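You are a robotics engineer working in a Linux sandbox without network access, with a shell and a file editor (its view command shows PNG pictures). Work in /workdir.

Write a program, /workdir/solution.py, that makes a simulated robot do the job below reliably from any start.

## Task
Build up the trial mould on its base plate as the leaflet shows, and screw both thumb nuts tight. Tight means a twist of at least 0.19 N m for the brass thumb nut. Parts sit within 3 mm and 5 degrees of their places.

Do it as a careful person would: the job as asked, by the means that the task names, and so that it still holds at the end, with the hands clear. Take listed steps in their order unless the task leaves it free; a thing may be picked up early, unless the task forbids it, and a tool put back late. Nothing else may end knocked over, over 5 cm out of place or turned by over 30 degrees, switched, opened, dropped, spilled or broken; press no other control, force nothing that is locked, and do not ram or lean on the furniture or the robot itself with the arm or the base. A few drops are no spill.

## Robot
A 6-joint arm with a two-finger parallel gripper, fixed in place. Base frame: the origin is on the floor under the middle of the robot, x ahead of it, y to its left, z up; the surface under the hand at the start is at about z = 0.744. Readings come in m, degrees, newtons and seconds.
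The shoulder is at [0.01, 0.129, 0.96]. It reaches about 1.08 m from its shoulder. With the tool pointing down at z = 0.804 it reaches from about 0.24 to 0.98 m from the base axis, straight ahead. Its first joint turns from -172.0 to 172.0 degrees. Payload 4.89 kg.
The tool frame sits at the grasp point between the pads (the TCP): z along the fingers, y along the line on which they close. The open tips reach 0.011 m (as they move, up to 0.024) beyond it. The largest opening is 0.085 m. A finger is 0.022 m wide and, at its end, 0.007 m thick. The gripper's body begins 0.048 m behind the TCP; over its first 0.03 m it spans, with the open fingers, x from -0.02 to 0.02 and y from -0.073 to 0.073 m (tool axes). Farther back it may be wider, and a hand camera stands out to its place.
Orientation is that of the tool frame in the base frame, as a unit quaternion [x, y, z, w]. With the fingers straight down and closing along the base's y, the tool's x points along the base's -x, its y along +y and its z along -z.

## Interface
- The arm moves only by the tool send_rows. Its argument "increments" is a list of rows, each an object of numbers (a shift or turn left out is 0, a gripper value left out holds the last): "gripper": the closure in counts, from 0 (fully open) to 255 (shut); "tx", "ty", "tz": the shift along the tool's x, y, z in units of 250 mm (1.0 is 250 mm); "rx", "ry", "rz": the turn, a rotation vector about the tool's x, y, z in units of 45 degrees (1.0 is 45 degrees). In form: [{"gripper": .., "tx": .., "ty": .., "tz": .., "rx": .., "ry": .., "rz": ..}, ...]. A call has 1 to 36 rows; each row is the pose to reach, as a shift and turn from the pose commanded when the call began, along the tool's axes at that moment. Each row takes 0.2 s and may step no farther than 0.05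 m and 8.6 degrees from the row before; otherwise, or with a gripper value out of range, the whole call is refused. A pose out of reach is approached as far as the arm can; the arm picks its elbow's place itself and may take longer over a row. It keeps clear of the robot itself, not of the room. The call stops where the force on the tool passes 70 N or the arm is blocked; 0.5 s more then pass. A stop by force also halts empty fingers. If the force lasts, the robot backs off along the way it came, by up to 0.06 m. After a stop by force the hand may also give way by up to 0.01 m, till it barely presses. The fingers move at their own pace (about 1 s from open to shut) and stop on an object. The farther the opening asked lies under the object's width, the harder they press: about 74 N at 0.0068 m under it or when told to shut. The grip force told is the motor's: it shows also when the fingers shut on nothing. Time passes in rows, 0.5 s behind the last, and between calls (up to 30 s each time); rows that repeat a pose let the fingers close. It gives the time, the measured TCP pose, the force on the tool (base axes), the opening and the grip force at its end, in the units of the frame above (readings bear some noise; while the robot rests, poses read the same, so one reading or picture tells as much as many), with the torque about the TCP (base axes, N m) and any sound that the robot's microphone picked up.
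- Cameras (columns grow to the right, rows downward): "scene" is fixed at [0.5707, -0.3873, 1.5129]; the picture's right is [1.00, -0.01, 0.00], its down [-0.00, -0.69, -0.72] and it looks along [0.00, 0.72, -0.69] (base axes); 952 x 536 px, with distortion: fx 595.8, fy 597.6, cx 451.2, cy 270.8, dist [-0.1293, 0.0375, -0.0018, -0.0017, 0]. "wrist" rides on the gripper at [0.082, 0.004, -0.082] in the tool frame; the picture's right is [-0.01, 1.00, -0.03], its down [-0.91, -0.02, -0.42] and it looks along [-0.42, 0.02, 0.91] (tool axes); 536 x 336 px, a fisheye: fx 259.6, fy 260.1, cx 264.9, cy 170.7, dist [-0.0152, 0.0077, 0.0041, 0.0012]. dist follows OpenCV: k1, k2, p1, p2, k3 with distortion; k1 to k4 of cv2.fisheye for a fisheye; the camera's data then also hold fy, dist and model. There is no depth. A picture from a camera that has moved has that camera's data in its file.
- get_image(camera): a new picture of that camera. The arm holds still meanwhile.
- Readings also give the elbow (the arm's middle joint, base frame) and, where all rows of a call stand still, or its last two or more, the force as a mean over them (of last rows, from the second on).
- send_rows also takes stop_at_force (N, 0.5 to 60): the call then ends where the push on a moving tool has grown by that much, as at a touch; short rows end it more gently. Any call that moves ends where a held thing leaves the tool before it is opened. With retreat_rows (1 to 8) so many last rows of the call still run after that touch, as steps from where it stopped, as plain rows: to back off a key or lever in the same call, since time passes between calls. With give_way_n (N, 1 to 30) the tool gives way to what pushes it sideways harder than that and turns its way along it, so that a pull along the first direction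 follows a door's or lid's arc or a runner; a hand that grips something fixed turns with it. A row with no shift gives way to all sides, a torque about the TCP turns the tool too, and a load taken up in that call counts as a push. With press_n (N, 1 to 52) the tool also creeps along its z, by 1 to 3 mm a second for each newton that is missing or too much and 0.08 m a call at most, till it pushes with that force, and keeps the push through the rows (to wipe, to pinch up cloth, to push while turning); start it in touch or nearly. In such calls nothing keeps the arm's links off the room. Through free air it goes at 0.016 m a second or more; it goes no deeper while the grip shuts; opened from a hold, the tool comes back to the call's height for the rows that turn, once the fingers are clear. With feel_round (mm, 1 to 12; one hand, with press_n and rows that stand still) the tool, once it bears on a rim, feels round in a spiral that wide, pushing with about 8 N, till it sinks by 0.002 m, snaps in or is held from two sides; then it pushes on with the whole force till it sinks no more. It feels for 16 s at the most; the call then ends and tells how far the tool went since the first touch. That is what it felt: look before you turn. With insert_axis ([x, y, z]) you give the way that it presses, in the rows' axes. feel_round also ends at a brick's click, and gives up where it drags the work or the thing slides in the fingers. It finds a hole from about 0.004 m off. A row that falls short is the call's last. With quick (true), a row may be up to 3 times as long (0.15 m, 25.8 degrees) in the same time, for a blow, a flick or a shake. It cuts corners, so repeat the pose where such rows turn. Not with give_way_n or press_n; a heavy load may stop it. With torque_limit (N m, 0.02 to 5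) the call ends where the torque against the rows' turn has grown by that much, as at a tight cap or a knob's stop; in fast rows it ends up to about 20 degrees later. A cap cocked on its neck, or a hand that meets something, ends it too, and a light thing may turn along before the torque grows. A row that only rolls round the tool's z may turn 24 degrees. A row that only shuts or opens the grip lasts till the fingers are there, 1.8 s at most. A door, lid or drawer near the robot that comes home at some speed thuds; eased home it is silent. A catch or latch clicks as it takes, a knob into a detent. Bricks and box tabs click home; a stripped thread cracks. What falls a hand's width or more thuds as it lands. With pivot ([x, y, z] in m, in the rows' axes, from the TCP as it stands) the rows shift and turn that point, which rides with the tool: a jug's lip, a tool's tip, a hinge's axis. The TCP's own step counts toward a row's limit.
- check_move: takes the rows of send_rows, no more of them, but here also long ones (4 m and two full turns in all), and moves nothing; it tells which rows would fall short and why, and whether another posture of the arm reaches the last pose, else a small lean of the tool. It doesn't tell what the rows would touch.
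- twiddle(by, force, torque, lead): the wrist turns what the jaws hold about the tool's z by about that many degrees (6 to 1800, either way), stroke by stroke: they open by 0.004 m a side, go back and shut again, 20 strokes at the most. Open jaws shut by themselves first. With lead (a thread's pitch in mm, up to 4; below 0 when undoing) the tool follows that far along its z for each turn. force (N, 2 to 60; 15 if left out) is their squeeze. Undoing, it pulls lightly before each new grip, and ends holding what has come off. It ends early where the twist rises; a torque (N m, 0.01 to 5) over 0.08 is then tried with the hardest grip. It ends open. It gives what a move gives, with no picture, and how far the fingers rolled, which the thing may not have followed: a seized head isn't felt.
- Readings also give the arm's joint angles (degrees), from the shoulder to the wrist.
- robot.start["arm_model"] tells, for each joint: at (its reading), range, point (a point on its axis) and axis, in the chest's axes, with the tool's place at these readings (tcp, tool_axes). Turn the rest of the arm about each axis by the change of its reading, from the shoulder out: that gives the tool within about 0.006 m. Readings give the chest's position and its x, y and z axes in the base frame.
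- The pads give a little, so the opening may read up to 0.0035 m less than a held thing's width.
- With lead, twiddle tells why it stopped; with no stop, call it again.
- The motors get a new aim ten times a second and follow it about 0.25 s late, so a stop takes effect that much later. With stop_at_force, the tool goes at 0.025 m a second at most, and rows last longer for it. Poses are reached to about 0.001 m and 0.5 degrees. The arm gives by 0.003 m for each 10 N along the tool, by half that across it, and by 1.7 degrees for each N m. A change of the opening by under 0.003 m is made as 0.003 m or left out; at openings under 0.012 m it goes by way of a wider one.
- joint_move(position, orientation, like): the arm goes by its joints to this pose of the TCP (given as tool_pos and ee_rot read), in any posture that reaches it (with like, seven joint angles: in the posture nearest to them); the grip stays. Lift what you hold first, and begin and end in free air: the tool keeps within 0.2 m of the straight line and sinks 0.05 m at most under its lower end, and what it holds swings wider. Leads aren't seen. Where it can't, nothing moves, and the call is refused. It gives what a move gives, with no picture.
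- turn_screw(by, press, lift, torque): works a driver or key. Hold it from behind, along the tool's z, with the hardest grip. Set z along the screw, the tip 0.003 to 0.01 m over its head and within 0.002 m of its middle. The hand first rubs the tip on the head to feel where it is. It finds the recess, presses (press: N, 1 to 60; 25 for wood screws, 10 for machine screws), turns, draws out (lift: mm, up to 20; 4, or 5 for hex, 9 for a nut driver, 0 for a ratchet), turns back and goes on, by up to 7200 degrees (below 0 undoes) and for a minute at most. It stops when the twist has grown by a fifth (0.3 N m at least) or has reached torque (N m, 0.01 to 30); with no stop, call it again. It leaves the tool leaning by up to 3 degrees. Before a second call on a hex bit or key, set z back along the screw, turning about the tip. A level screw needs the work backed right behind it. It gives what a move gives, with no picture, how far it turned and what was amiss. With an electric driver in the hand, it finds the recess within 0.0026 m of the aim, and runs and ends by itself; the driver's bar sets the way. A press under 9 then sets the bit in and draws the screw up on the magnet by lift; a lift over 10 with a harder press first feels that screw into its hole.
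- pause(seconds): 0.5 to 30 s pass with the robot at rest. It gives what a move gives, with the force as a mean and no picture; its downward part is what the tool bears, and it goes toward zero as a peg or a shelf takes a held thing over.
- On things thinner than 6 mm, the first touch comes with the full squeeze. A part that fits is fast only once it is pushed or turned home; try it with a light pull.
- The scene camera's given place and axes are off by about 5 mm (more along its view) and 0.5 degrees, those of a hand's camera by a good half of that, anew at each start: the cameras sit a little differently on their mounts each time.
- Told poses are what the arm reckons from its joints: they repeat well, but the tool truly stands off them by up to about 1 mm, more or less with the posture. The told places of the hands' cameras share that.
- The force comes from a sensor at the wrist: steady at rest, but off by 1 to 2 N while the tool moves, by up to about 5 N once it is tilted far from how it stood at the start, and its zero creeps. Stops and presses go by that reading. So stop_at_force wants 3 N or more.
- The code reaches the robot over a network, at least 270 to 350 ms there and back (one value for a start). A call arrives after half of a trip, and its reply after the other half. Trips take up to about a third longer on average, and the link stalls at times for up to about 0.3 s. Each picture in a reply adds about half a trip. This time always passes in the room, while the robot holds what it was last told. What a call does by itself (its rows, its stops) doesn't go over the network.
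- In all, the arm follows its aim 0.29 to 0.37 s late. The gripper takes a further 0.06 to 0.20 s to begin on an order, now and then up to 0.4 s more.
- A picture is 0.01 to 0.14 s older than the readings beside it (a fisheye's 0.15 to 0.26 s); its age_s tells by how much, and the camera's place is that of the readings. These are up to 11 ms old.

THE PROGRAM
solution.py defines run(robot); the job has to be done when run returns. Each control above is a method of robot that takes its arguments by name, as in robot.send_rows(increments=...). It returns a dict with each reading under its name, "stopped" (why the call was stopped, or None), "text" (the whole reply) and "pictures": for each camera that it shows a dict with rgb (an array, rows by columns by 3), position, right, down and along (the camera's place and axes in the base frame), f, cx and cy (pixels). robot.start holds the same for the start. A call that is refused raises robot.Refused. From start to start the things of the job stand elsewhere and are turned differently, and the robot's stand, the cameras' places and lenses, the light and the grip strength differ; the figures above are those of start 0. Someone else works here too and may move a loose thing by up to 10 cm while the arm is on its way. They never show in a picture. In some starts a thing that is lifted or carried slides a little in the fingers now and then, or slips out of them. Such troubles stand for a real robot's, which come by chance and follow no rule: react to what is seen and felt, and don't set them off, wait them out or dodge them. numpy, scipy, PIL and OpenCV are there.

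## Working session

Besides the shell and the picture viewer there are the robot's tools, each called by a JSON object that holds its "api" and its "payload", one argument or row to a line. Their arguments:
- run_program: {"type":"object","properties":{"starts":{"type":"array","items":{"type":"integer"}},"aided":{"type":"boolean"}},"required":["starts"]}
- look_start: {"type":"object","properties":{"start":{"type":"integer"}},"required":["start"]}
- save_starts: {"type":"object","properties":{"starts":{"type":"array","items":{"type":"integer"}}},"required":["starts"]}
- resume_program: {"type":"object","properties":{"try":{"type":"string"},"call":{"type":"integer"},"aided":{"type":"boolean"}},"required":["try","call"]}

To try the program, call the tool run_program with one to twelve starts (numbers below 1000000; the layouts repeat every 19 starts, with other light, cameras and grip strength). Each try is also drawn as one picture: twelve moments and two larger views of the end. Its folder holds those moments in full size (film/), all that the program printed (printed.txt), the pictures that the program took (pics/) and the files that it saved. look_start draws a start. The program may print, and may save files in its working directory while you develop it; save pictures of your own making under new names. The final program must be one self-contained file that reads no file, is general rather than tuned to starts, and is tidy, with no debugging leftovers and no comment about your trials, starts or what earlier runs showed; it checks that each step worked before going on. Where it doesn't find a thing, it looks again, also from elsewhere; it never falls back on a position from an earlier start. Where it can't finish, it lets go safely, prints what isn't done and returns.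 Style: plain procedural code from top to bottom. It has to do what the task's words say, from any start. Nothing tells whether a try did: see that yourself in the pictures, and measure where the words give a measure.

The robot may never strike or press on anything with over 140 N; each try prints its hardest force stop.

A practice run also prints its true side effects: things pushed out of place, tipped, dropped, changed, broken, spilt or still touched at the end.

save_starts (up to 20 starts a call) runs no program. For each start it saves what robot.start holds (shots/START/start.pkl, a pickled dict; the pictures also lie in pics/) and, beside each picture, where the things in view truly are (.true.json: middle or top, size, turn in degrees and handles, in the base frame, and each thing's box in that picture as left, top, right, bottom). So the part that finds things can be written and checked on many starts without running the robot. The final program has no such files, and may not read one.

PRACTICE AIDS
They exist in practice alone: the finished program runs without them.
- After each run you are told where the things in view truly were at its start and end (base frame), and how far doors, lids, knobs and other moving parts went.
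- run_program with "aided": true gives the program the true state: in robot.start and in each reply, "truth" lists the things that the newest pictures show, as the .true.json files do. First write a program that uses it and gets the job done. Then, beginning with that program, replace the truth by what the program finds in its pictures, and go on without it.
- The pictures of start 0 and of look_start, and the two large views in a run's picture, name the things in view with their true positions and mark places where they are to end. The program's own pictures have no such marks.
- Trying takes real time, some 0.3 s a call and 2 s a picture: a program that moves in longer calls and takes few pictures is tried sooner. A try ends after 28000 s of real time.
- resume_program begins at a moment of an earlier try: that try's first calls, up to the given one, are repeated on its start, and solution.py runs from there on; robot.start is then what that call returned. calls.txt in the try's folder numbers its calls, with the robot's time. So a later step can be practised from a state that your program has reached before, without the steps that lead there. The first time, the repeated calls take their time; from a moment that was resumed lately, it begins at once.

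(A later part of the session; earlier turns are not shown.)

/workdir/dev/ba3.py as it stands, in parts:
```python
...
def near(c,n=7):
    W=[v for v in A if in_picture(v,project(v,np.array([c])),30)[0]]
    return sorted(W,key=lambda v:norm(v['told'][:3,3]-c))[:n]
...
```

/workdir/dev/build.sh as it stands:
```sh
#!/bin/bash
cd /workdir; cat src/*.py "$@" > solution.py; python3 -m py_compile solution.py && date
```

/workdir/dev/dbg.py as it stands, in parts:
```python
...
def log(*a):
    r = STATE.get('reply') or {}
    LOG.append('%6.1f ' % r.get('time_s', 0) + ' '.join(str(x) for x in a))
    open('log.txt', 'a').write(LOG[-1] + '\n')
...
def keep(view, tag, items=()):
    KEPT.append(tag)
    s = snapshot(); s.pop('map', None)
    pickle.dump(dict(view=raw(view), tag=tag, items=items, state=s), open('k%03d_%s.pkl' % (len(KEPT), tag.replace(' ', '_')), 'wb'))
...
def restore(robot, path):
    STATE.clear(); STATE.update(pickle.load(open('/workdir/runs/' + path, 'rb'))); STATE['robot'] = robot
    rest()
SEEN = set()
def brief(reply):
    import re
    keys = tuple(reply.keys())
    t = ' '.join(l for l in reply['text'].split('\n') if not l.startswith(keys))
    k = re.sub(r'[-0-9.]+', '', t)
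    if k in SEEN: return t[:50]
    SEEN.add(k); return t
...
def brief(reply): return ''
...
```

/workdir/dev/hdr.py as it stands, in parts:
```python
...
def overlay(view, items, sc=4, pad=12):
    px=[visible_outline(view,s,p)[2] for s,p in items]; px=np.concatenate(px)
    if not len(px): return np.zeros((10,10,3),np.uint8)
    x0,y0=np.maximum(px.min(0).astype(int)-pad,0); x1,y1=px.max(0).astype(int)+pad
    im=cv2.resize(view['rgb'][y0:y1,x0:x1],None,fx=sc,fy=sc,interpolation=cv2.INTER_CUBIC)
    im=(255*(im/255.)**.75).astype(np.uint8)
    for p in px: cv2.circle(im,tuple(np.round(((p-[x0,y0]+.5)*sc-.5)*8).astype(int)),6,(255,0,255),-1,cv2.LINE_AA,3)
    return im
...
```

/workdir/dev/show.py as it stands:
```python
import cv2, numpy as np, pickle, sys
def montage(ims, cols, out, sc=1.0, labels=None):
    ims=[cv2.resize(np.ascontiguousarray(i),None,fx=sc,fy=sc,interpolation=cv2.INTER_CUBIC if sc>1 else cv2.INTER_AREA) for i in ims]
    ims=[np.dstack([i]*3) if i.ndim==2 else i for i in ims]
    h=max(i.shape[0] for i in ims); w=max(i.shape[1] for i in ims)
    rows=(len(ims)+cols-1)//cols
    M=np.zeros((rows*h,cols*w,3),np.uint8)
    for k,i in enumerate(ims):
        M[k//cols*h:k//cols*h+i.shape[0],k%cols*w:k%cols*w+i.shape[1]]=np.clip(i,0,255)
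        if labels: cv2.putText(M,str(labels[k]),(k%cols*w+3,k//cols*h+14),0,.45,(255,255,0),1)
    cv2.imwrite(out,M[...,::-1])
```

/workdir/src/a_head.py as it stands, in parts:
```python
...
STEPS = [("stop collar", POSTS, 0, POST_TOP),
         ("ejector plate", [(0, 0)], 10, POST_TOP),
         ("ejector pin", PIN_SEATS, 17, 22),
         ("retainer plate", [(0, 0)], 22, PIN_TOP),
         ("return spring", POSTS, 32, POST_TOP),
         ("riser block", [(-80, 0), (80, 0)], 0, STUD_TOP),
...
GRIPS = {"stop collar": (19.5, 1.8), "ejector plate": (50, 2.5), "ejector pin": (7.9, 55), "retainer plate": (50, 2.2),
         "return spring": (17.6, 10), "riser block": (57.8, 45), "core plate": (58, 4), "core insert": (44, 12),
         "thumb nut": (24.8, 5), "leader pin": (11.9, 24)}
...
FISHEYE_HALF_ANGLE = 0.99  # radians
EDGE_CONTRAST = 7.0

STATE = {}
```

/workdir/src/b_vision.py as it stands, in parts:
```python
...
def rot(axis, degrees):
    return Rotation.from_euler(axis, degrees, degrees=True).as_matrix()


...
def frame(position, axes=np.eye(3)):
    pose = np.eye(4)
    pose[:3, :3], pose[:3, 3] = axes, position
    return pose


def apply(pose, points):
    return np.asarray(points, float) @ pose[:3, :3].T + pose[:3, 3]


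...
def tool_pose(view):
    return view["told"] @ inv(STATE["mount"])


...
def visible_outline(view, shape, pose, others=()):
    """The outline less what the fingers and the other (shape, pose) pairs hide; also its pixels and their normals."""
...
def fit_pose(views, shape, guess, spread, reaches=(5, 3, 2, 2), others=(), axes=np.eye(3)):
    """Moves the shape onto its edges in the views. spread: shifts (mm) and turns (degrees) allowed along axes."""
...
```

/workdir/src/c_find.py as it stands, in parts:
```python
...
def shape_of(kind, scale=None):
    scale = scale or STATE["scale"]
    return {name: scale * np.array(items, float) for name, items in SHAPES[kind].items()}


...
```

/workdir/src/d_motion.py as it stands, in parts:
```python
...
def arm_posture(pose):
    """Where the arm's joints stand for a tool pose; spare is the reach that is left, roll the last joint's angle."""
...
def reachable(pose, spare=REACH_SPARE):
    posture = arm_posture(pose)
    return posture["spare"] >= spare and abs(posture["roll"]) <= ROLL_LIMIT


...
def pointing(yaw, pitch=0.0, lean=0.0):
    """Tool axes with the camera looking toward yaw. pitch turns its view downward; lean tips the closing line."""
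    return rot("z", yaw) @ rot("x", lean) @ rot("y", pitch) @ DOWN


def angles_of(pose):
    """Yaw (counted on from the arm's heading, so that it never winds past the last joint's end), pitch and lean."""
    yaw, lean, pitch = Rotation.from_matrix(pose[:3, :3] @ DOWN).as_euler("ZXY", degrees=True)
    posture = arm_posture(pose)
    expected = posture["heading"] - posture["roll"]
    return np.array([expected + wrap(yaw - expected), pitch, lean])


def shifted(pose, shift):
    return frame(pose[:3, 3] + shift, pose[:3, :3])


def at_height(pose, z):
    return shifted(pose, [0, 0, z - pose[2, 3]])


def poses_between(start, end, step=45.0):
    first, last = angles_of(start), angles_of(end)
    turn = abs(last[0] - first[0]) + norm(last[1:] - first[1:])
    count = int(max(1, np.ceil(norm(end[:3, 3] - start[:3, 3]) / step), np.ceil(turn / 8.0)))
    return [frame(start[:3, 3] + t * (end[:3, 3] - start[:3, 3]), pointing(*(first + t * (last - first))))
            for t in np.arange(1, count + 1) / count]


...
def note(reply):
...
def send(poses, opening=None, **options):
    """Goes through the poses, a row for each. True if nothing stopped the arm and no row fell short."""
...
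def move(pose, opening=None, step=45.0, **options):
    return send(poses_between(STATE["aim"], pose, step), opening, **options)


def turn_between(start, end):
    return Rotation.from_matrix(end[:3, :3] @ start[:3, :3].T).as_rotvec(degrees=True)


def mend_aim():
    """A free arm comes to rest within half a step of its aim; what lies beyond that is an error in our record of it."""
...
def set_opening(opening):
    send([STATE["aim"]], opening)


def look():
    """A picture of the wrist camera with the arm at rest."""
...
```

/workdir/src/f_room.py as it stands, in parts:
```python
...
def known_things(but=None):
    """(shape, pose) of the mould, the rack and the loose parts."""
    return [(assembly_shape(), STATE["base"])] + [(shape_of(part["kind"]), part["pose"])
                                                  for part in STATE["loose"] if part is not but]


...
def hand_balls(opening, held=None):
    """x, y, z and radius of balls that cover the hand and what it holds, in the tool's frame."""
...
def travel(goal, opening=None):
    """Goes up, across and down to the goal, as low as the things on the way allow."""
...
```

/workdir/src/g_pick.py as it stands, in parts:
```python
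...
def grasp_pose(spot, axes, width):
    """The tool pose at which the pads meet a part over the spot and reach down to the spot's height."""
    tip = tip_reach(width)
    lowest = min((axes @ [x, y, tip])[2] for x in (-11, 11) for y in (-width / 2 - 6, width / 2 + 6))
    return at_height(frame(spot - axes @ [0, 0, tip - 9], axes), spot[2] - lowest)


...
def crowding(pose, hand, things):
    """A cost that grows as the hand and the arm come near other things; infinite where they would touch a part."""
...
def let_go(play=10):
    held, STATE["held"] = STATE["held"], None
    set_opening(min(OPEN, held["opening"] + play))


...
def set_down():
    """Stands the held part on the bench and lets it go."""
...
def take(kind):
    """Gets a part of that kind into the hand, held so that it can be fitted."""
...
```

{"api": "resume_program", "payload": {
  "try": "011_start18",
  "call": 263
}}

```text
start 18: the program ran to its end; ended at 1099 s after 198 calls; force stops 0; side effects: none; picture: runs/014_start18/film.png
truly, at the start (base frame, m): black ejector plate middle [0.31, 0.839, 0.746], turned -108.0 degrees; red retainer plate middle [0.252, 0.694, 0.745], turned 155.0 degrees; silver core plate middle [0.257, 0.543, 0.75], turned -43.0 degrees; ejector pin middle [0.679, 0.511, 0.787], turned -66.0 degrees; ejector pin middle [0.702, 0.487, 0.787], turned 47.0 degrees; ejector pin middle [0.725, 0.462, 0.787], turned -136.0 degrees; ejector pin middle [0.748, 0.438, 0.787], turned -153.0 degrees; brass stop collar middle [0.704, 0.268, 0.745], turned -112.0 degrees; blue return spring middle [0.553, 0.4, 0.753], turned -105.0 degrees; grey riser block middle [0.523, 0.701, 0.769], turned -120.0 degrees; copper core insert middle [0.439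, 0.458, 0.75], turned -149.0 degrees; black leader pin middle [0.578, 0.312, 0.764], turned 153.0 degrees; brass stop collar middle [0.574, 0.245, 0.745], turned -100.0 degrees; blue return spring middle [0.532, 0.292, 0.753], turned -52.0 degrees; grey riser block middle [0.624, 0.599, 0.769], turned 179.0 degrees; copper core insert middle [0.597, 0.443, 0.75], turned 152.0 degrees
truly, at the end (base frame, m): black ejector plate middle [0.474, 0.583, 0.771], turned 140.0 degrees; red retainer plate middle [0.261, 0.714, 0.745], turned 156.0 degrees; silver core plate middle [0.474, 0.584, 0.824], turned -40.0 degrees; ejector pin middle [0.449, 0.588, 0.808], turned 8.0 degrees; ejector pin middle [0.484, 0.559, 0.808], turned 133.0 degrees; ejector pin middle [0.499, 0.578, 0.808], turned -50.0 degrees; ejector pin middle [0.464, 0.607, 0.808], turned -65.0 degrees; grey riser block middle [0.413, 0.634, 0.785], turned 141.0 degrees; copper core insert middle [0.492, 0.569, 0.834], turned -40.0 degrees; black leader pin middle [0.403, 0.622, 0.844], turned -116.0 degrees; grey riser block middle [0.535, 0.533, 0.785], turned -40.0 degrees; copper core insert middle [0.457, 0.598, 0.834], turned -40.0 degrees; black leader pin middle [0.545, 0.545, 0.844], turned 33.0 degrees; brass thumb nut middle [0.524, 0.521, 0.844], turned -169.0 degrees; brass thumb nut middle [0.423, 0.646, 0.848], turned 6.0 degrees; pin rack middle [0.738, 0.448, 0.75], turned -47.0 degrees
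```

```bash
/workdir/dev/L "settle|sight|in tool|mend" 400
```

```text
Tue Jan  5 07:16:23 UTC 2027
runs/014_start18
 520.2 pick riser block [ 60.7 -10.    0. ] cost 33
 542.2   held 0.79 [-0.09  0.17 -0.11] [ 0.02 -0.22 -0.05] base 0.68 [-0.21  0.05 -0.  ] -0.02 w 57.3
 546.7   lowered [ 0.55  0.38 77.61] [0.  0.4 1.4]
 556.1    SAYS the tool went since the first touch: [0.0013, -0.0011, -0.0679]
 556.1    STOP stopped in row 2: it sank and bears again, or is held from two sides; the commanded pose is now the measured one
 556.1   feel [ 0.43 -0.43  9.38] [-0.5  1.4 -2.1]
 558.1   lowered [ 0.26  0.06 -0.22] [0.  0.4 0.2]
 563.9   check 0.78 [ 0.15 -0.03 -0.8 ]
 563.9 pick riser block [-0.94  0.    0.  ] cost 44
 587.0   held 0.83 [ 0.18  0.12 -0.09] [-0.   -0.22  0.02] base 0.65 [-0.39 -0.06 -0.  ] -0.05 w 57.3
 591.5   lowered [-0.11  0.28 77.28] [0.4 0.3 0.9]
 598.9    SAYS the tool went since the first touch: [-0.0002, 0.0003, -0.078]
 598.9    STOP stopped in row 2: it sank and bears again, or is held from two sides; the commanded pose is now the measured one
 598.9   feel [-0.25  0.03 -0.53] [0.3 0.2 0.7]
 600.5   lowered [-0.22  0.21 -0.62] [0.4 0.3 0.7]
 606.2   check 0.81 [-0.17  0.19  0.06]
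 606.2 pick core plate [-42.63   0.     0.  ] cost 0
 630.8   held 0.78 [-0.14 -0.08  0.04] [ 0.   -0.21  0.1 ] base 0.00 [ 0. -0.  0.] -0.00 w 57.3
 640.6   lowered [ 0.22  0.6  20.2 ] [ 0.2 -0.1 -2. ]
 647.5    SAYS the tool went since the first touch: [0.0002, -0.0006, -0.0001]
 647.5    STOP stopped in row 2: it sank and bears again, or is held from two sides; the commanded pose is now the measured one
 647.5   feel [ 0.56 -0.18  0.4 ] [-0.4  0.5 -1.5]
 649.0   lowered [0.51 0.04 0.4 ] [-0.4  0.4  0.7]
 653.7   check 0.80 [0.24 0.24 0.25]
 653.7 pick core insert [-27.75   0.     0.  ] cost 0
 676.9   held 0.88 [-0.4  -0.19 -0.07] [0.   0.07 0.01] base 0.63 [0.17 0.23 0.  ] 0.14 w 43.5
 688.8   lowered [ 0.39  0.56 -0.19] [0.6 0.2 0.8]
 693.3   check 0.73 [-0.04  0.63 -0.9 ]
 693.3 pick core insert [30.93  0.    0.  ] cost 1
 717.5   held 0.81 [ 0.2   0.15 -0.1 ] [-0.   -0.    0.01] base 0.78 [0.09 0.32 0.  ] -0.07 w 43.5
 725.7   lowered [0.46 0.55 0.46] [0.7 0.4 0.7]
 730.5   check 0.71 [-0.11  0.63  0.33]
 730.5 pick thumb nut [-40.   0.   0.] cost 0
 755.3   held 0.80 [-0.05  0.1   0.01] [-0.  0.  0.] base 0.72 [0.2  0.44 0.  ] 0.12 w 25.3
 759.5 nut down [ 0.18  0.83 18.56] [-39.88  -0.04  -0.11] [0.  0.8 0.7] [-0.12, 0.05, 0.0] 25.3 stopped in row 6: the force on the tool changed by as much as was asked; the commanded pose now lies on the row's line, as far along as the tool got
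 760.8 state nut15
 808.2    SAYS fingers rolled: 420.0 strokes: 3
 808.2 twiddled [-0.3   0.22 17.56] [80.18  0.4  -0.12] [0.  0.6 0.9] [-0.09, -0.01, -0.01] 0.0 the grip shut on nothing
 809.5   nut seen 0.29 [-0.   -0.04 15.74]
 813.1 pick thumb nut [0. 0. 0.] cost 0
 836.1   held 0.79 [-0.3   0.08 -0.01] [-0.    0.05  0.  ] base 0.69 [0.28 0.39 0.  ] 0.08 w 25.6
 842.0 nut down [ 0.5   0.4  18.77] [140.27  -0.19  -0.18] [ 0.2  0.7 -0.6] [-0.13, 0.03, 0.0] 25.6 stopped in row 6: the force on the tool changed by as much as was asked; the commanded pose now lies on the row's line, as far along as the tool got
 843.3 state nut16
 919.5    SAYS fingers rolled: 970.0 strokes: 6
 919.5 twiddled [-0.7   1.2  15.37] [-109.63   -0.01    0.41] [ 0.4  0.5 -0.2] [-0.05, 0.06, 0.0] 38.1 None
 920.8   nut seen 0.26 [-0.07 -0.01 15.36]
 989.9    SAYS fingers rolled: 720.0 strokes: 5
 989.9 twiddled [-0.06  0.13 13.67] [-109.12    0.      0.  ] [ 0.2  0.9 -0.1] [-0.13, 0.02, -0.01] 36.8 None
 991.2   nut seen 0.25 [-0.01  0.02 12.49]
 994.7    SAYS fingers rolled: 0.0 strokes: 0
 994.7 twiddled [ 0.13 -0.1  15.97] [-109.12    0.      0.  ] [ 0.5  0.9 -0.2] [-0.1, 0.07, 0.0] 0.0 the jaws are shut, and hold nothing
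 996.0   nut seen 0.22 [-0.01 -0.02 16.98]
 999.5 pick leader pin [-40.   0.   0.] cost 0
1022.0   held 0.50 [ 0.36 -0.07  0.01] [-0.    0.01 -0.  ] base 0.62 [0.06 0.23 0.  ] 0.21 w 11.5
1027.7   lowered [-0.1   0.52 -1.86] [-1.  -1.2  7.5]
1032.4   check 0.62 [-0.01  0.05 -1.06]
1032.4 pick leader pin [-40.   0.   0.] cost 0
1051.8    SAYS heard: thud
1051.8 DROPPED leader pin [614.03 470.45 138.95] 0.0
1051.8    STOP stopped in row 8: the held thing left the tool; the commanded pose is now the measured one
1064.4   again leader pin 0.78 [635.2  446.5  740.31]
1064.4 pick leader pin [-30.   0.   0.] cost 0
1089.1   held 0.57 [-0.19  0.19 -0.  ] [-0.   -0.03  0.  ] base 0.62 [0.01 0.24 0.  ] 0.09 w 11.5
1093.2   lowered [ 0.13  0.79 -1.34] [-1.4 -0.2  8.4]
1098.1   check 0.62 [-0.08  0.02 -2.07]
```

```bash
cd /workdir/dev && cat > K <<'EOF'
#!/usr/bin/env python3
# K scale overlay(0/1) crop(x0,y0,x1,y1 or -) files...
import sys; sys.path.insert(0,'/workdir/dev')
from hdr import *
sc=float(sys.argv[1]); ims=[]; labs=[]
for f in sys.argv[4:]:
    d=pickle.load(open(f,'rb')); STATE.update(d['state']); v=d['view']
    x0,y0,x1,y1=[int(a) for a in sys.argv[3].split(',')] if sys.argv[3]!='-' else (0,0,*v['rgb'].shape[1::-1])
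    im=cv2.resize(v['rgb'][y0:y1,x0:x1],None,fx=sc,fy=sc,interpolation=cv2.INTER_CUBIC); im=(255*(im/255.)**.8).astype(np.uint8)
    if sys.argv[2]=='1':
        for s,p in d['items']:
            for q in visible_outline(v,s,p)[2]: cv2.circle(im,tuple(np.round(((q-[x0,y0]+.5)*sc-.5)*8).astype(int)),5,(255,0,255),-1,cv2.LINE_AA,3)
    ims.append(im); labs.append(f.split('/')[-1][:-4])
montage(ims,max(1,min(len(ims),1700//ims[0].shape[1])),'/workdir/v/a.png',1,labs)
EOF
chmod +x K; ls ../runs/014_start18/ | tr '\n' ' '; r=../runs/014_start18; ./K 2.5 0 160,130,380,336 $(ls $r/k*sight_thumb* | sed -n 2p) $(ls $r/k*check_core_ins* | tail -1) $r/k*[0-9]_nut.pkl
```

```text
calls.txt film film.png k001_sight_riser_block.pkl k002_sight_riser_block.pkl k003_hover.pkl k004_check_riser_block.pkl k005_sight_riser_block.pkl k006_sight_riser_block.pkl k007_hover.pkl k008_check_riser_block.pkl k009_sight_core_plate.pkl k010_sight_core_plate.pkl k011_hover.pkl k012_check_core_plate.pkl k013_sight_core_insert.pkl k014_sight_core_insert.pkl k015_hover.pkl k016_check_core_insert.pkl k017_sight_core_insert.pkl k018_sight_core_insert.pkl k019_hover.pkl k020_check_core_insert.pkl k021_sight_thumb_nut.pkl k022_sight_thumb_nut.pkl k023_hover.pkl k024_nut.pkl k025_sight_thumb_nut.pkl k026_sight_thumb_nut.pkl k027_hover.pkl k028_nut.pkl k029_nut.pkl k030_nut.pkl k031_sight_leader_pin.pkl k032_sight_leader_pin.pkl k033_hover.pkl k034_check_leader_pin.pkl k035_sight_leader_pin.pkl k036_sight_leader_pin.pkl k037_round.pkl k038_round.pkl k039_sight_leader_pin.pkl k040_sight_leader_pin.pkl k041_hover.pkl k042_check_leader_pin.pkl log.txt pics printed.txt solution.py state_nut15.pkl state_nut16.pkl 
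```

View /workdir/v/a.png

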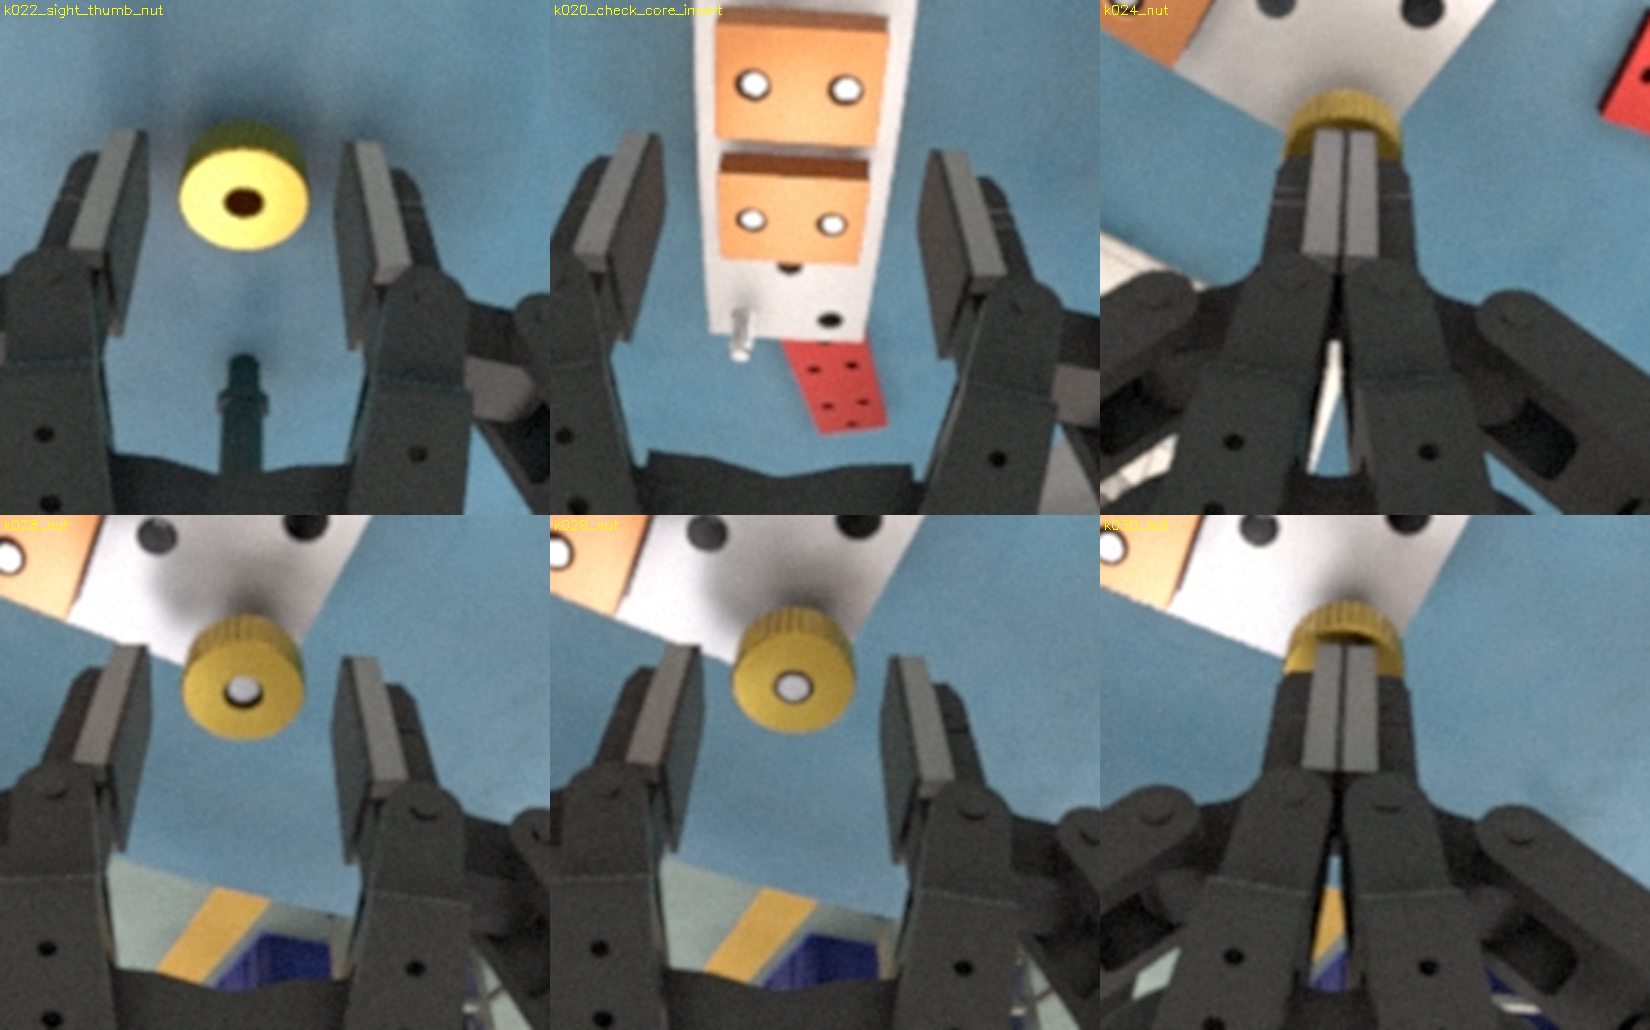

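```bash
cd /workdir
cat > src/h_fit.py <<'EOF'
# ---------------------------------------------------------------- fitting a part

def settle(place):
    """Brings the held part to the place. The arm stops a little differently each time, so it tries till it is near."""
    held = STATE["held"]
    marks = [(x, y, 0) for x, y, _, _ in shape_of(held["kind"]).get("holes", [(0, 0, 0, 0)])]
    goal, detour = place @ inv(held["pose"]), []
    for attempt in range(8):
        if not send(detour + poses_between(STATE["aim"], goal) + [goal] * 2):
            break
        mend_aim()
        miss = apply(STATE["pose"] @ held["pose"], marks) - apply(place, marks)
        turn = turn_between(goal, STATE["pose"])
        log('   settle', miss.mean(0), turn, '%.2f' % norm(miss[:, :2], axis=1).max())  #D
        if norm(miss[:, :2], axis=1).max() < 0.42 + 0.04 * attempt:
            break
        goal = frame(place[:3, 3] - STATE["pose"][:3, :3] @ held["pose"][:3, 3], goal[:3, :3])
        askew = np.radians(abs(turn[2])) * norm(marks, axis=1).max() > 0.2
        detour = [frame(goal[:3, 3] + [2.5, 2.5, 0], rot("z", 1.5 * askew) @ goal[:3, :3])]


def check_hold(view):
    """Measures how the part sits in the fingers, where it may have slid. False if the picture doesn't show it."""
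    held, tool = STATE["held"], tool_pose(view)
    shape, axes = shape_of(held["kind"]), tool[:3, :3]
    pose, agreed = fit_pose([view], shape, tool @ held["pose"], [0.5, 0.3, 0.1, 0, 0.05, 0.1], (3, 2, 2), axes=axes)
    slides = [fit_pose([view], shape, shifted(tool @ held["pose"], [0, 0, -sunk]), [3, 0.3, 3, 0, 4, 0.1], axes=axes)
              for sunk in (0, 3, 6)]
    slid, agreed_slid = max(slides, key=lambda fit: fit[1])
    for p, a in ((pose, agreed), (slid, agreed_slid)): log('  held %.2f' % a, (inv(tool) @ p - held['pose'])[:3, 3], turn_between(held['pose'], inv(tool) @ p), 'w %.1f' % STATE['opening'])  #D
    if agreed_slid > agreed + 0.04:
        log('SLID')  #D
        pose, agreed = slid, agreed_slid
    keep(view, 'hover ' + held['kind'], [(shape, pose)])  #D
    if agreed > SEEN:
        held["pose"] = inv(tool) @ pose
    return agreed > SEEN


def way_round(seat):
    """The seat, turned the way round that leaves the hand the most room."""
    held = STATE["held"]
    across = 90 if held["kind"] in ("ejector pin", "leader pin") else 0

    def cost(turned):
        pose = STATE["base"] @ turned @ inv(held["pose"])
        looks_outward = turned[:3, 0] @ seat[:3, 3] > 1
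        return (1e4 * (not reachable(shifted(pose, [0, 0, 100]))) + 3 * looks_outward + abs(arm_posture(pose)["roll"]) / 100
                + min(1e3, crowding(pose, hand_balls(held["opening"] + 8), known_things())))

    return min((seat @ frame([0, 0, 0], rot("z", turn)) for turn in (across, across - 180)), key=cost)


def line_up(seat, entry):
    """Holds the part just over its guides. False if it has slipped out or has to be taken anew."""
    held = STATE["held"]
    kind, over = held["kind"], at_height(way_round(seat), entry + 9)
    travel(STATE["base"] @ over @ inv(held["pose"]))
    view = look()
    if not (STATE["held"] and check_hold(view)):
        return False
    if abs(angles_of(STATE["base"] @ over @ inv(held["pose"]))[1]) > (3 if kind == "thumb nut" else 14):
        return False
    covers = [(shape_of(other), STATE["base"] @ place) for other, place in STATE["fitted"]]
    covers.append((shape_of(kind), STATE["pose"] @ held["pose"]))
    base, agreed = fit_pose([view], shape_of("base"), STATE["base"], [0.2, 0.2, 0, 0, 0, 0], (2, 2), covers)
    log('  base %.2f' % agreed, (inv(STATE['base']) @ base)[:3, 3])  #D
    settle((base if agreed > 0.55 else STATE["base"]) @ at_height(over, entry + 5))
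    return STATE["held"] is not None


def height_over(seat, held):
    return (inv(STATE["base"] @ seat) @ STATE["pose"] @ held["pose"])[2, 3]


def lower_onto(seat, near_enough, force):
    """Lowers the held part, feeling round where it catches. True once it bears on something near enough to its seat."""
    held = STATE["held"]
    for attempt in range(3):
        if attempt:
            send([STATE["aim"]] * 2, press_n=force, feel_round=3)
            log('  felt', (inv(STATE["base"] @ seat) @ STATE["pose"] @ held["pose"])[:3, 3], STATE['force'])  #D
        if STATE["held"]:
            move(shifted(STATE["aim"], [0, 0, -height_over(seat, held) - 8]), step=5, stop_at_force=force)
        log('  lowered', (inv(STATE["base"] @ seat) @ STATE["pose"] @ held["pose"])[:3, 3], STATE['force'])  #D
        if not STATE["held"] or height_over(seat, held) < near_enough:
            break
    return STATE["held"] is not None and height_over(seat, held) < near_enough


def seen_over(view, kind, seat):
    """How high over its seat the picture shows the part; None if it doesn't show it there."""
    place = STATE["base"] @ seat
    fits = [fit_pose([view], shape_of(kind), shifted(place, [0, 0, z]), [0.1, 0.3, 3, 0, 0, 0], others=known_things())
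            for z in (0, 4, 8)]
    pose, agreed = max(fits, key=lambda fit: fit[1])
    log('  seen over %.2f' % agreed, (inv(place) @ pose)[:3, 3])  #D
    keep(view, 'check ' + kind, [(shape_of(kind), pose)])  #D
    return pose[2, 3] - place[2, 3] if agreed > SEEN + 0.05 else None


def screw_down(seat):
    """Runs the nut between the fingers down its stud. True once it sits on the core plate and has taken the twist."""
    place, width = STATE["base"] @ seat, STATE["scale"] * GRIPS["thumb nut"][0]
    for _ in range(8):
        reply = note(STATE["robot"].twiddle(by=1800, force=20, torque=NUT_TWIST, lead=1.25))
        STATE["aim"] = STATE["pose"]
        log('  twiddled', reply['stopped'], (inv(place) @ STATE['pose'])[:3, 3], angles_of(STATE['pose']), STATE['opening'])  #D
        set_opening(width + 12)
        height = seen_over(look(), "thumb nut", seat)
        if height is None:
            return False
        if height < SEATED and reply["stopped"]:
            return True
        spot = place[:3, 3] + [0, 0, max(height, 0) + GRIPS["thumb nut"][1]]
        move(grasp_pose(spot, pointing(angles_of(STATE["pose"])[0]), width), step=5, stop_at_force=6)
    return False


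def fit_held(seat, entry):
    """Puts the held part into its seat. True if it is then seen there."""
    held = STATE["held"]
    kind, is_nut = held["kind"], held["kind"] == "thumb nut"
    for _ in range(2):
        if not line_up(seat, entry):
            break
        over = shifted(STATE["aim"], [0, 0, 15])
        if lower_onto(seat, *((13, 6) if is_nut else (SEATED, 10))):
            if kind == 'leader pin': move(shifted(STATE['aim'], [0, 0, -15]), step=2, stop_at_force=30); log('  pushed', height_over(seat, held), STATE['force'])  #D
            let_go()
            done = screw_down(seat) if is_nut else True
            move(at_height(STATE["aim"], over[2, 3]), step=15)
            height = seen_over(look(), kind, seat)
            return done and height is not None and height < 3.5
        move(at_height(STATE["aim"], over[2, 3]), step=10)
        if not STATE["held"]:
            break
    if STATE["held"]:
        set_down()
    return False


EOF
sed -i 's/^EDGE_CONTRAST = 7.0/EDGE_CONTRAST = 7.0\nSEEN = 0.35  # the share of a part'"'"'s outline that a picture has to show\nSEATED = 2.5\nNUT_TWIST = 0.3  # N m, with a margin over the 0.19 that counts as tight/' src/a_head.py
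sed -i 's/^SEEN = set()//; /SEEN/d' dev/dbg.py; python3 - <<'EOF'
s=open('dev/dbg.py').read()
a=s.index("def brief(reply):\n"); b=s.index("USUAL")
open('dev/dbg.py','w').write(s[:a]+s[b:])
EOF
cat > dev/p6.py <<'EOF'
def run(robot):
    restore(robot,'011_start18/state_11.pkl')
    s = STATE['scale']; n = 0
    for kind, places, z, entry in STEPS:
        for x, y in places:
            n += 1
            if n <= 10 or kind == 'core insert': continue
            seat = frame(s * np.array([x, y, z]))
            for k in range(3):
                if not take(kind): return
                if fit_held(seat, s * entry): break
            STATE['fitted'].append((kind, seat))
EOF
dev/build.sh dev/dbg.py dev/p6.py
```

```text
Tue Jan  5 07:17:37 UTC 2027
```

{"api": "resume_program", "payload": {
  "try": "011_start18",
  "call": 263
}}

```text
start 18: the program ran to its end; ended at 670 s after 76 calls; force stops 0; side effects: none; picture: runs/015_start18/film.png
truly, at the start (base frame, m): black ejector plate middle [0.31, 0.839, 0.746], turned -108.0 degrees; red retainer plate middle [0.252, 0.694, 0.745], turned 155.0 degrees; silver core plate middle [0.257, 0.543, 0.75], turned -43.0 degrees; ejector pin middle [0.679, 0.511, 0.787], turned -66.0 degrees; ejector pin middle [0.702, 0.487, 0.787], turned 47.0 degrees; ejector pin middle [0.725, 0.462, 0.787], turned -136.0 degrees; ejector pin middle [0.748, 0.438, 0.787], turned -153.0 degrees; brass stop collar middle [0.704, 0.268, 0.745], turned -112.0 degrees; blue return spring middle [0.553, 0.4, 0.753], turned -105.0 degrees; grey riser block middle [0.523, 0.701, 0.769], turned -120.0 degrees; copper core insert middle [0.439, 0.458, 0.75], turned -149.0 degrees; black leader pin middle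 [0.578, 0.312, 0.764], turned 153.0 degrees; brass stop collar middle [0.574, 0.245, 0.745], turned -100.0 degrees; blue return spring middle [0.532, 0.292, 0.753], turned -52.0 degrees; grey riser block middle [0.624, 0.599, 0.769], turned 179.0 degrees; copper core insert middle [0.597, 0.443, 0.75], turned 152.0 degrees
truly, at the end (base frame, m): black ejector plate middle [0.474, 0.583, 0.771], turned 140.0 degrees; red retainer plate middle [0.261, 0.714, 0.745], turned 156.0 degrees; silver core plate middle [0.257, 0.543, 0.75], turned -43.0 degrees; ejector pin middle [0.449, 0.588, 0.808], turned 8.0 degrees; ejector pin middle [0.484, 0.559, 0.808], turned 133.0 degrees; ejector pin middle [0.499, 0.578, 0.808], turned -50.0 degrees; ejector pin middle [0.464, 0.607, 0.808], turned -65.0 degrees; blue return spring middle [0.514, 0.551, 0.79], turned 32.0 degrees; grey riser block middle [0.413, 0.634, 0.785], turned 142.0 degrees; copper core insert middle [0.439, 0.458, 0.75], turned -149.0 degrees; black leader pin middle [0.578, 0.312, 0.764], turned 153.0 degrees; blue return spring middle [0.434, 0.617, 0.79], turned -76.0 degrees; grey riser block middle [0.573, 0.6, 0.76], turned -130.0 degrees; copper core insert middle [0.597, 0.443, 0.75], turned 152.0 degrees; black leader pin middle [0.662, 0.418, 0.764], turned 154.0 degrees; brass thumb nut middle [0.709, 0.389, 0.748], turned -59.0 degrees
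```

```bash
/workdir/dev/L "settle|sight|in tool|mend|sank and|went since" 300
```

```text
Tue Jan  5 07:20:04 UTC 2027
runs/015_start18
 520.2 pick riser block [ 60.7 -10.    0. ] cost 33
 542.2   held 0.77 [0.26 0.13 0.03] [-0.   -0.01  0.01] w 57.3
 542.2   held 0.79 [-0.14  0.14  0.3 ] [-0.   -0.38  0.02] w 57.3
 542.2   base 0.76 [-0.25 -0.   -0.  ]
 550.2   lowered [ 0.35  0.33 77.52] [0.4 0.  0.8]
 559.5   felt [ 1.48 -0.31 11.08] [-0.7  1.  -0.5]
 561.0   lowered [ 1.61 -0.12 11.08] [-0.2  0.8  0.8]
 565.9   felt [ 1.33 -0.16 11.27] [ 0.4  0.6 -1.4]
 567.3   lowered [ 1.33 -0.07 11.27] [0.1 0.7 0.6]
 574.1   held 0.72 [-0.07  0.03  0.03] [ 0.   -0.01  0.01] w 57.3
 574.1   held 0.78 [-0.82  0.07  0.26] [ 0.   -0.95  0.02] w 57.3
 574.1 SLID
 574.1   base 0.74 [-0.26 -0.01 -0.  ]
 577.8   lowered [-0.66  0.99 96.25] [0.4 0.9 0.8]
 587.1   felt [ 1.66 -0.5  15.35] [-0.6  1.4 -0.8]
 588.8   lowered [ 0.98 -0.52  9.84] [ 0.2  0.5 -0.9]
 595.2   felt [ 0.6   0.04 -0.47] [-0.4  0.2  0.6]
 596.7   lowered [ 0.65  0.02 -0.56] [-0.1  0.1  1.3]
 602.0   seen over 0.75 [-0.05  0.07  0.09]
 602.0 pick riser block [-0.94  0.    0.  ] cost 44
 618.8    SAYS heard: thud
 618.8 DROPPED riser block [621.84 596.42 140.61] 15.7
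 618.8    STOP stopped in row 5: the held thing left the tool; the commanded pose is now the measured one
 630.2   again riser block 0.33 [694.27 670.98 740.31]
 630.2   again riser block 0.32 [508.77 559.45 740.31]
 630.2   again riser block 0.31 [673.01 693.54 740.31]
 630.2   again riser block 0.29 [697.57 473.2  740.31]
 630.2   again riser block 0.26 [682.61 628.69 740.31]
 630.2   again riser block 0.25 [678.23 494.81 740.31]
 669.1   again riser block 0.37 [687.3  717.1  740.31]
 669.1   again riser block 0.31 [249.64 351.79 740.31]
 669.1   again riser block 0.30 [ 559.81 1127.38  740.31]
 669.1   again riser block 0.27 [ 598.29 1104.    740.31]
 669.1   again riser block 0.26 [ 124.04 1187.53  740.31]
 669.1   again riser block 0.24 [1106.26  393.41  740.31]
```

```bash
cd /workdir && ls -la src dev && wc -l src/*.py
```

```text
dev:
total 180920
drwxr-xr-x  2 agent agent      4096 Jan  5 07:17 .
drwxr-xr-x 10 agent agent      4096 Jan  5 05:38 ..
-rwxr-xr-x  1 agent agent       856 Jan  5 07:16 K
-rwxr-xr-x  1 agent agent       124 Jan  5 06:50 L
-rwxr-xr-x  1 agent agent       299 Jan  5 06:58 R
-rw-r--r--  1 agent agent      2980 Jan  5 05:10 ba1.py
-rw-r--r--  1 agent agent      1410 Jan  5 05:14 ba2.py
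-rw-r--r--  1 agent agent      3520 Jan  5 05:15 ba3.py
-rw-r--r--  1 agent agent       733 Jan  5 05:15 ba4.py
-rwxr-xr-x  1 agent agent       100 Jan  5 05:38 build.sh
-rw-r--r--  1 agent agent 185074549 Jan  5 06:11 cal.pkl
-rw-r--r--  1 agent agent      1023 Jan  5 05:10 cal0.pkl
-rw-r--r--  1 agent agent      2284 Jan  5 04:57 cam.py
-rw-r--r--  1 agent agent      1285 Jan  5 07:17 dbg.py
-rw-r--r--  1 agent agent     50875 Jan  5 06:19 found.pkl
-rw-r--r--  1 agent agent      2720 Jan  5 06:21 hdr.py
-rw-r--r--  1 agent agent      1764 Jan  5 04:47 p1.py
-rw-r--r--  1 agent agent      2723 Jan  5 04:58 p2.py
-rw-r--r--  1 agent agent      1058 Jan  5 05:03 p3.py
-rw-r--r--  1 agent agent      1542 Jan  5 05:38 p4.py
-rw-r--r--  1 agent agent      1050 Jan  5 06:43 p5.py
-rw-r--r--  1 agent agent       462 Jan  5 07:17 p6.py
-rw-r--r--  1 agent agent       659 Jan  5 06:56 p7.py
-rw-r--r--  1 agent agent      2247 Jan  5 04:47 probe_lib.py
-rw-r--r--  1 agent agent       671 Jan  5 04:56 show.py
-rw-r--r--  1 agent agent       736 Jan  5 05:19 t1.py
-rw-r--r--  1 agent agent       564 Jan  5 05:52 t2.py
-rw-r--r--  1 agent agent       644 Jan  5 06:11 t3.py
-rw-r--r--  1 agent agent       814 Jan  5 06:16 t4.py
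-rw-r--r--  1 agent agent       631 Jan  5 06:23 t5.py
-rw-r--r--  1 agent agent       730 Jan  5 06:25 t6.py
-rw-r--r--  1 agent agent       710 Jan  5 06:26 t7.py
-rw-r--r--  1 agent agent       995 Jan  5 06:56 t8.py

src:
total 88
drwxr-xr-x  2 agent agent  4096 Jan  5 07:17 .
drwxr-xr-x 10 agent agent  4096 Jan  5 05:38 ..
-rw-r--r--  1 agent agent  4835 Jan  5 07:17 a_head.py
-rw-r--r--  1 agent agent 12682 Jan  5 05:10 b_vision.py
-rw-r--r--  1 agent agent  9088 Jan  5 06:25 c_find.py
-rw-r--r--  1 agent agent  7709 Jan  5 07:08 d_motion.py
-rw-r--r--  1 agent agent  7080 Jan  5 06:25 e_survey.py
-rw-r--r--  1 agent agent  6821 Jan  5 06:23 f_room.py
-rw-r--r--  1 agent agent  9662 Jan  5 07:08 g_pick.py
-rw-r--r--  1 agent agent  7115 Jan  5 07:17 h_fit.py
   85 src/a_head.py
  283 src/b_vision.py
  185 src/c_find.py
  177 src/d_motion.py
  146 src/e_survey.py
  128 src/f_room.py
  201 src/g_pick.py
  142 src/h_fit.py
 1347 total
```

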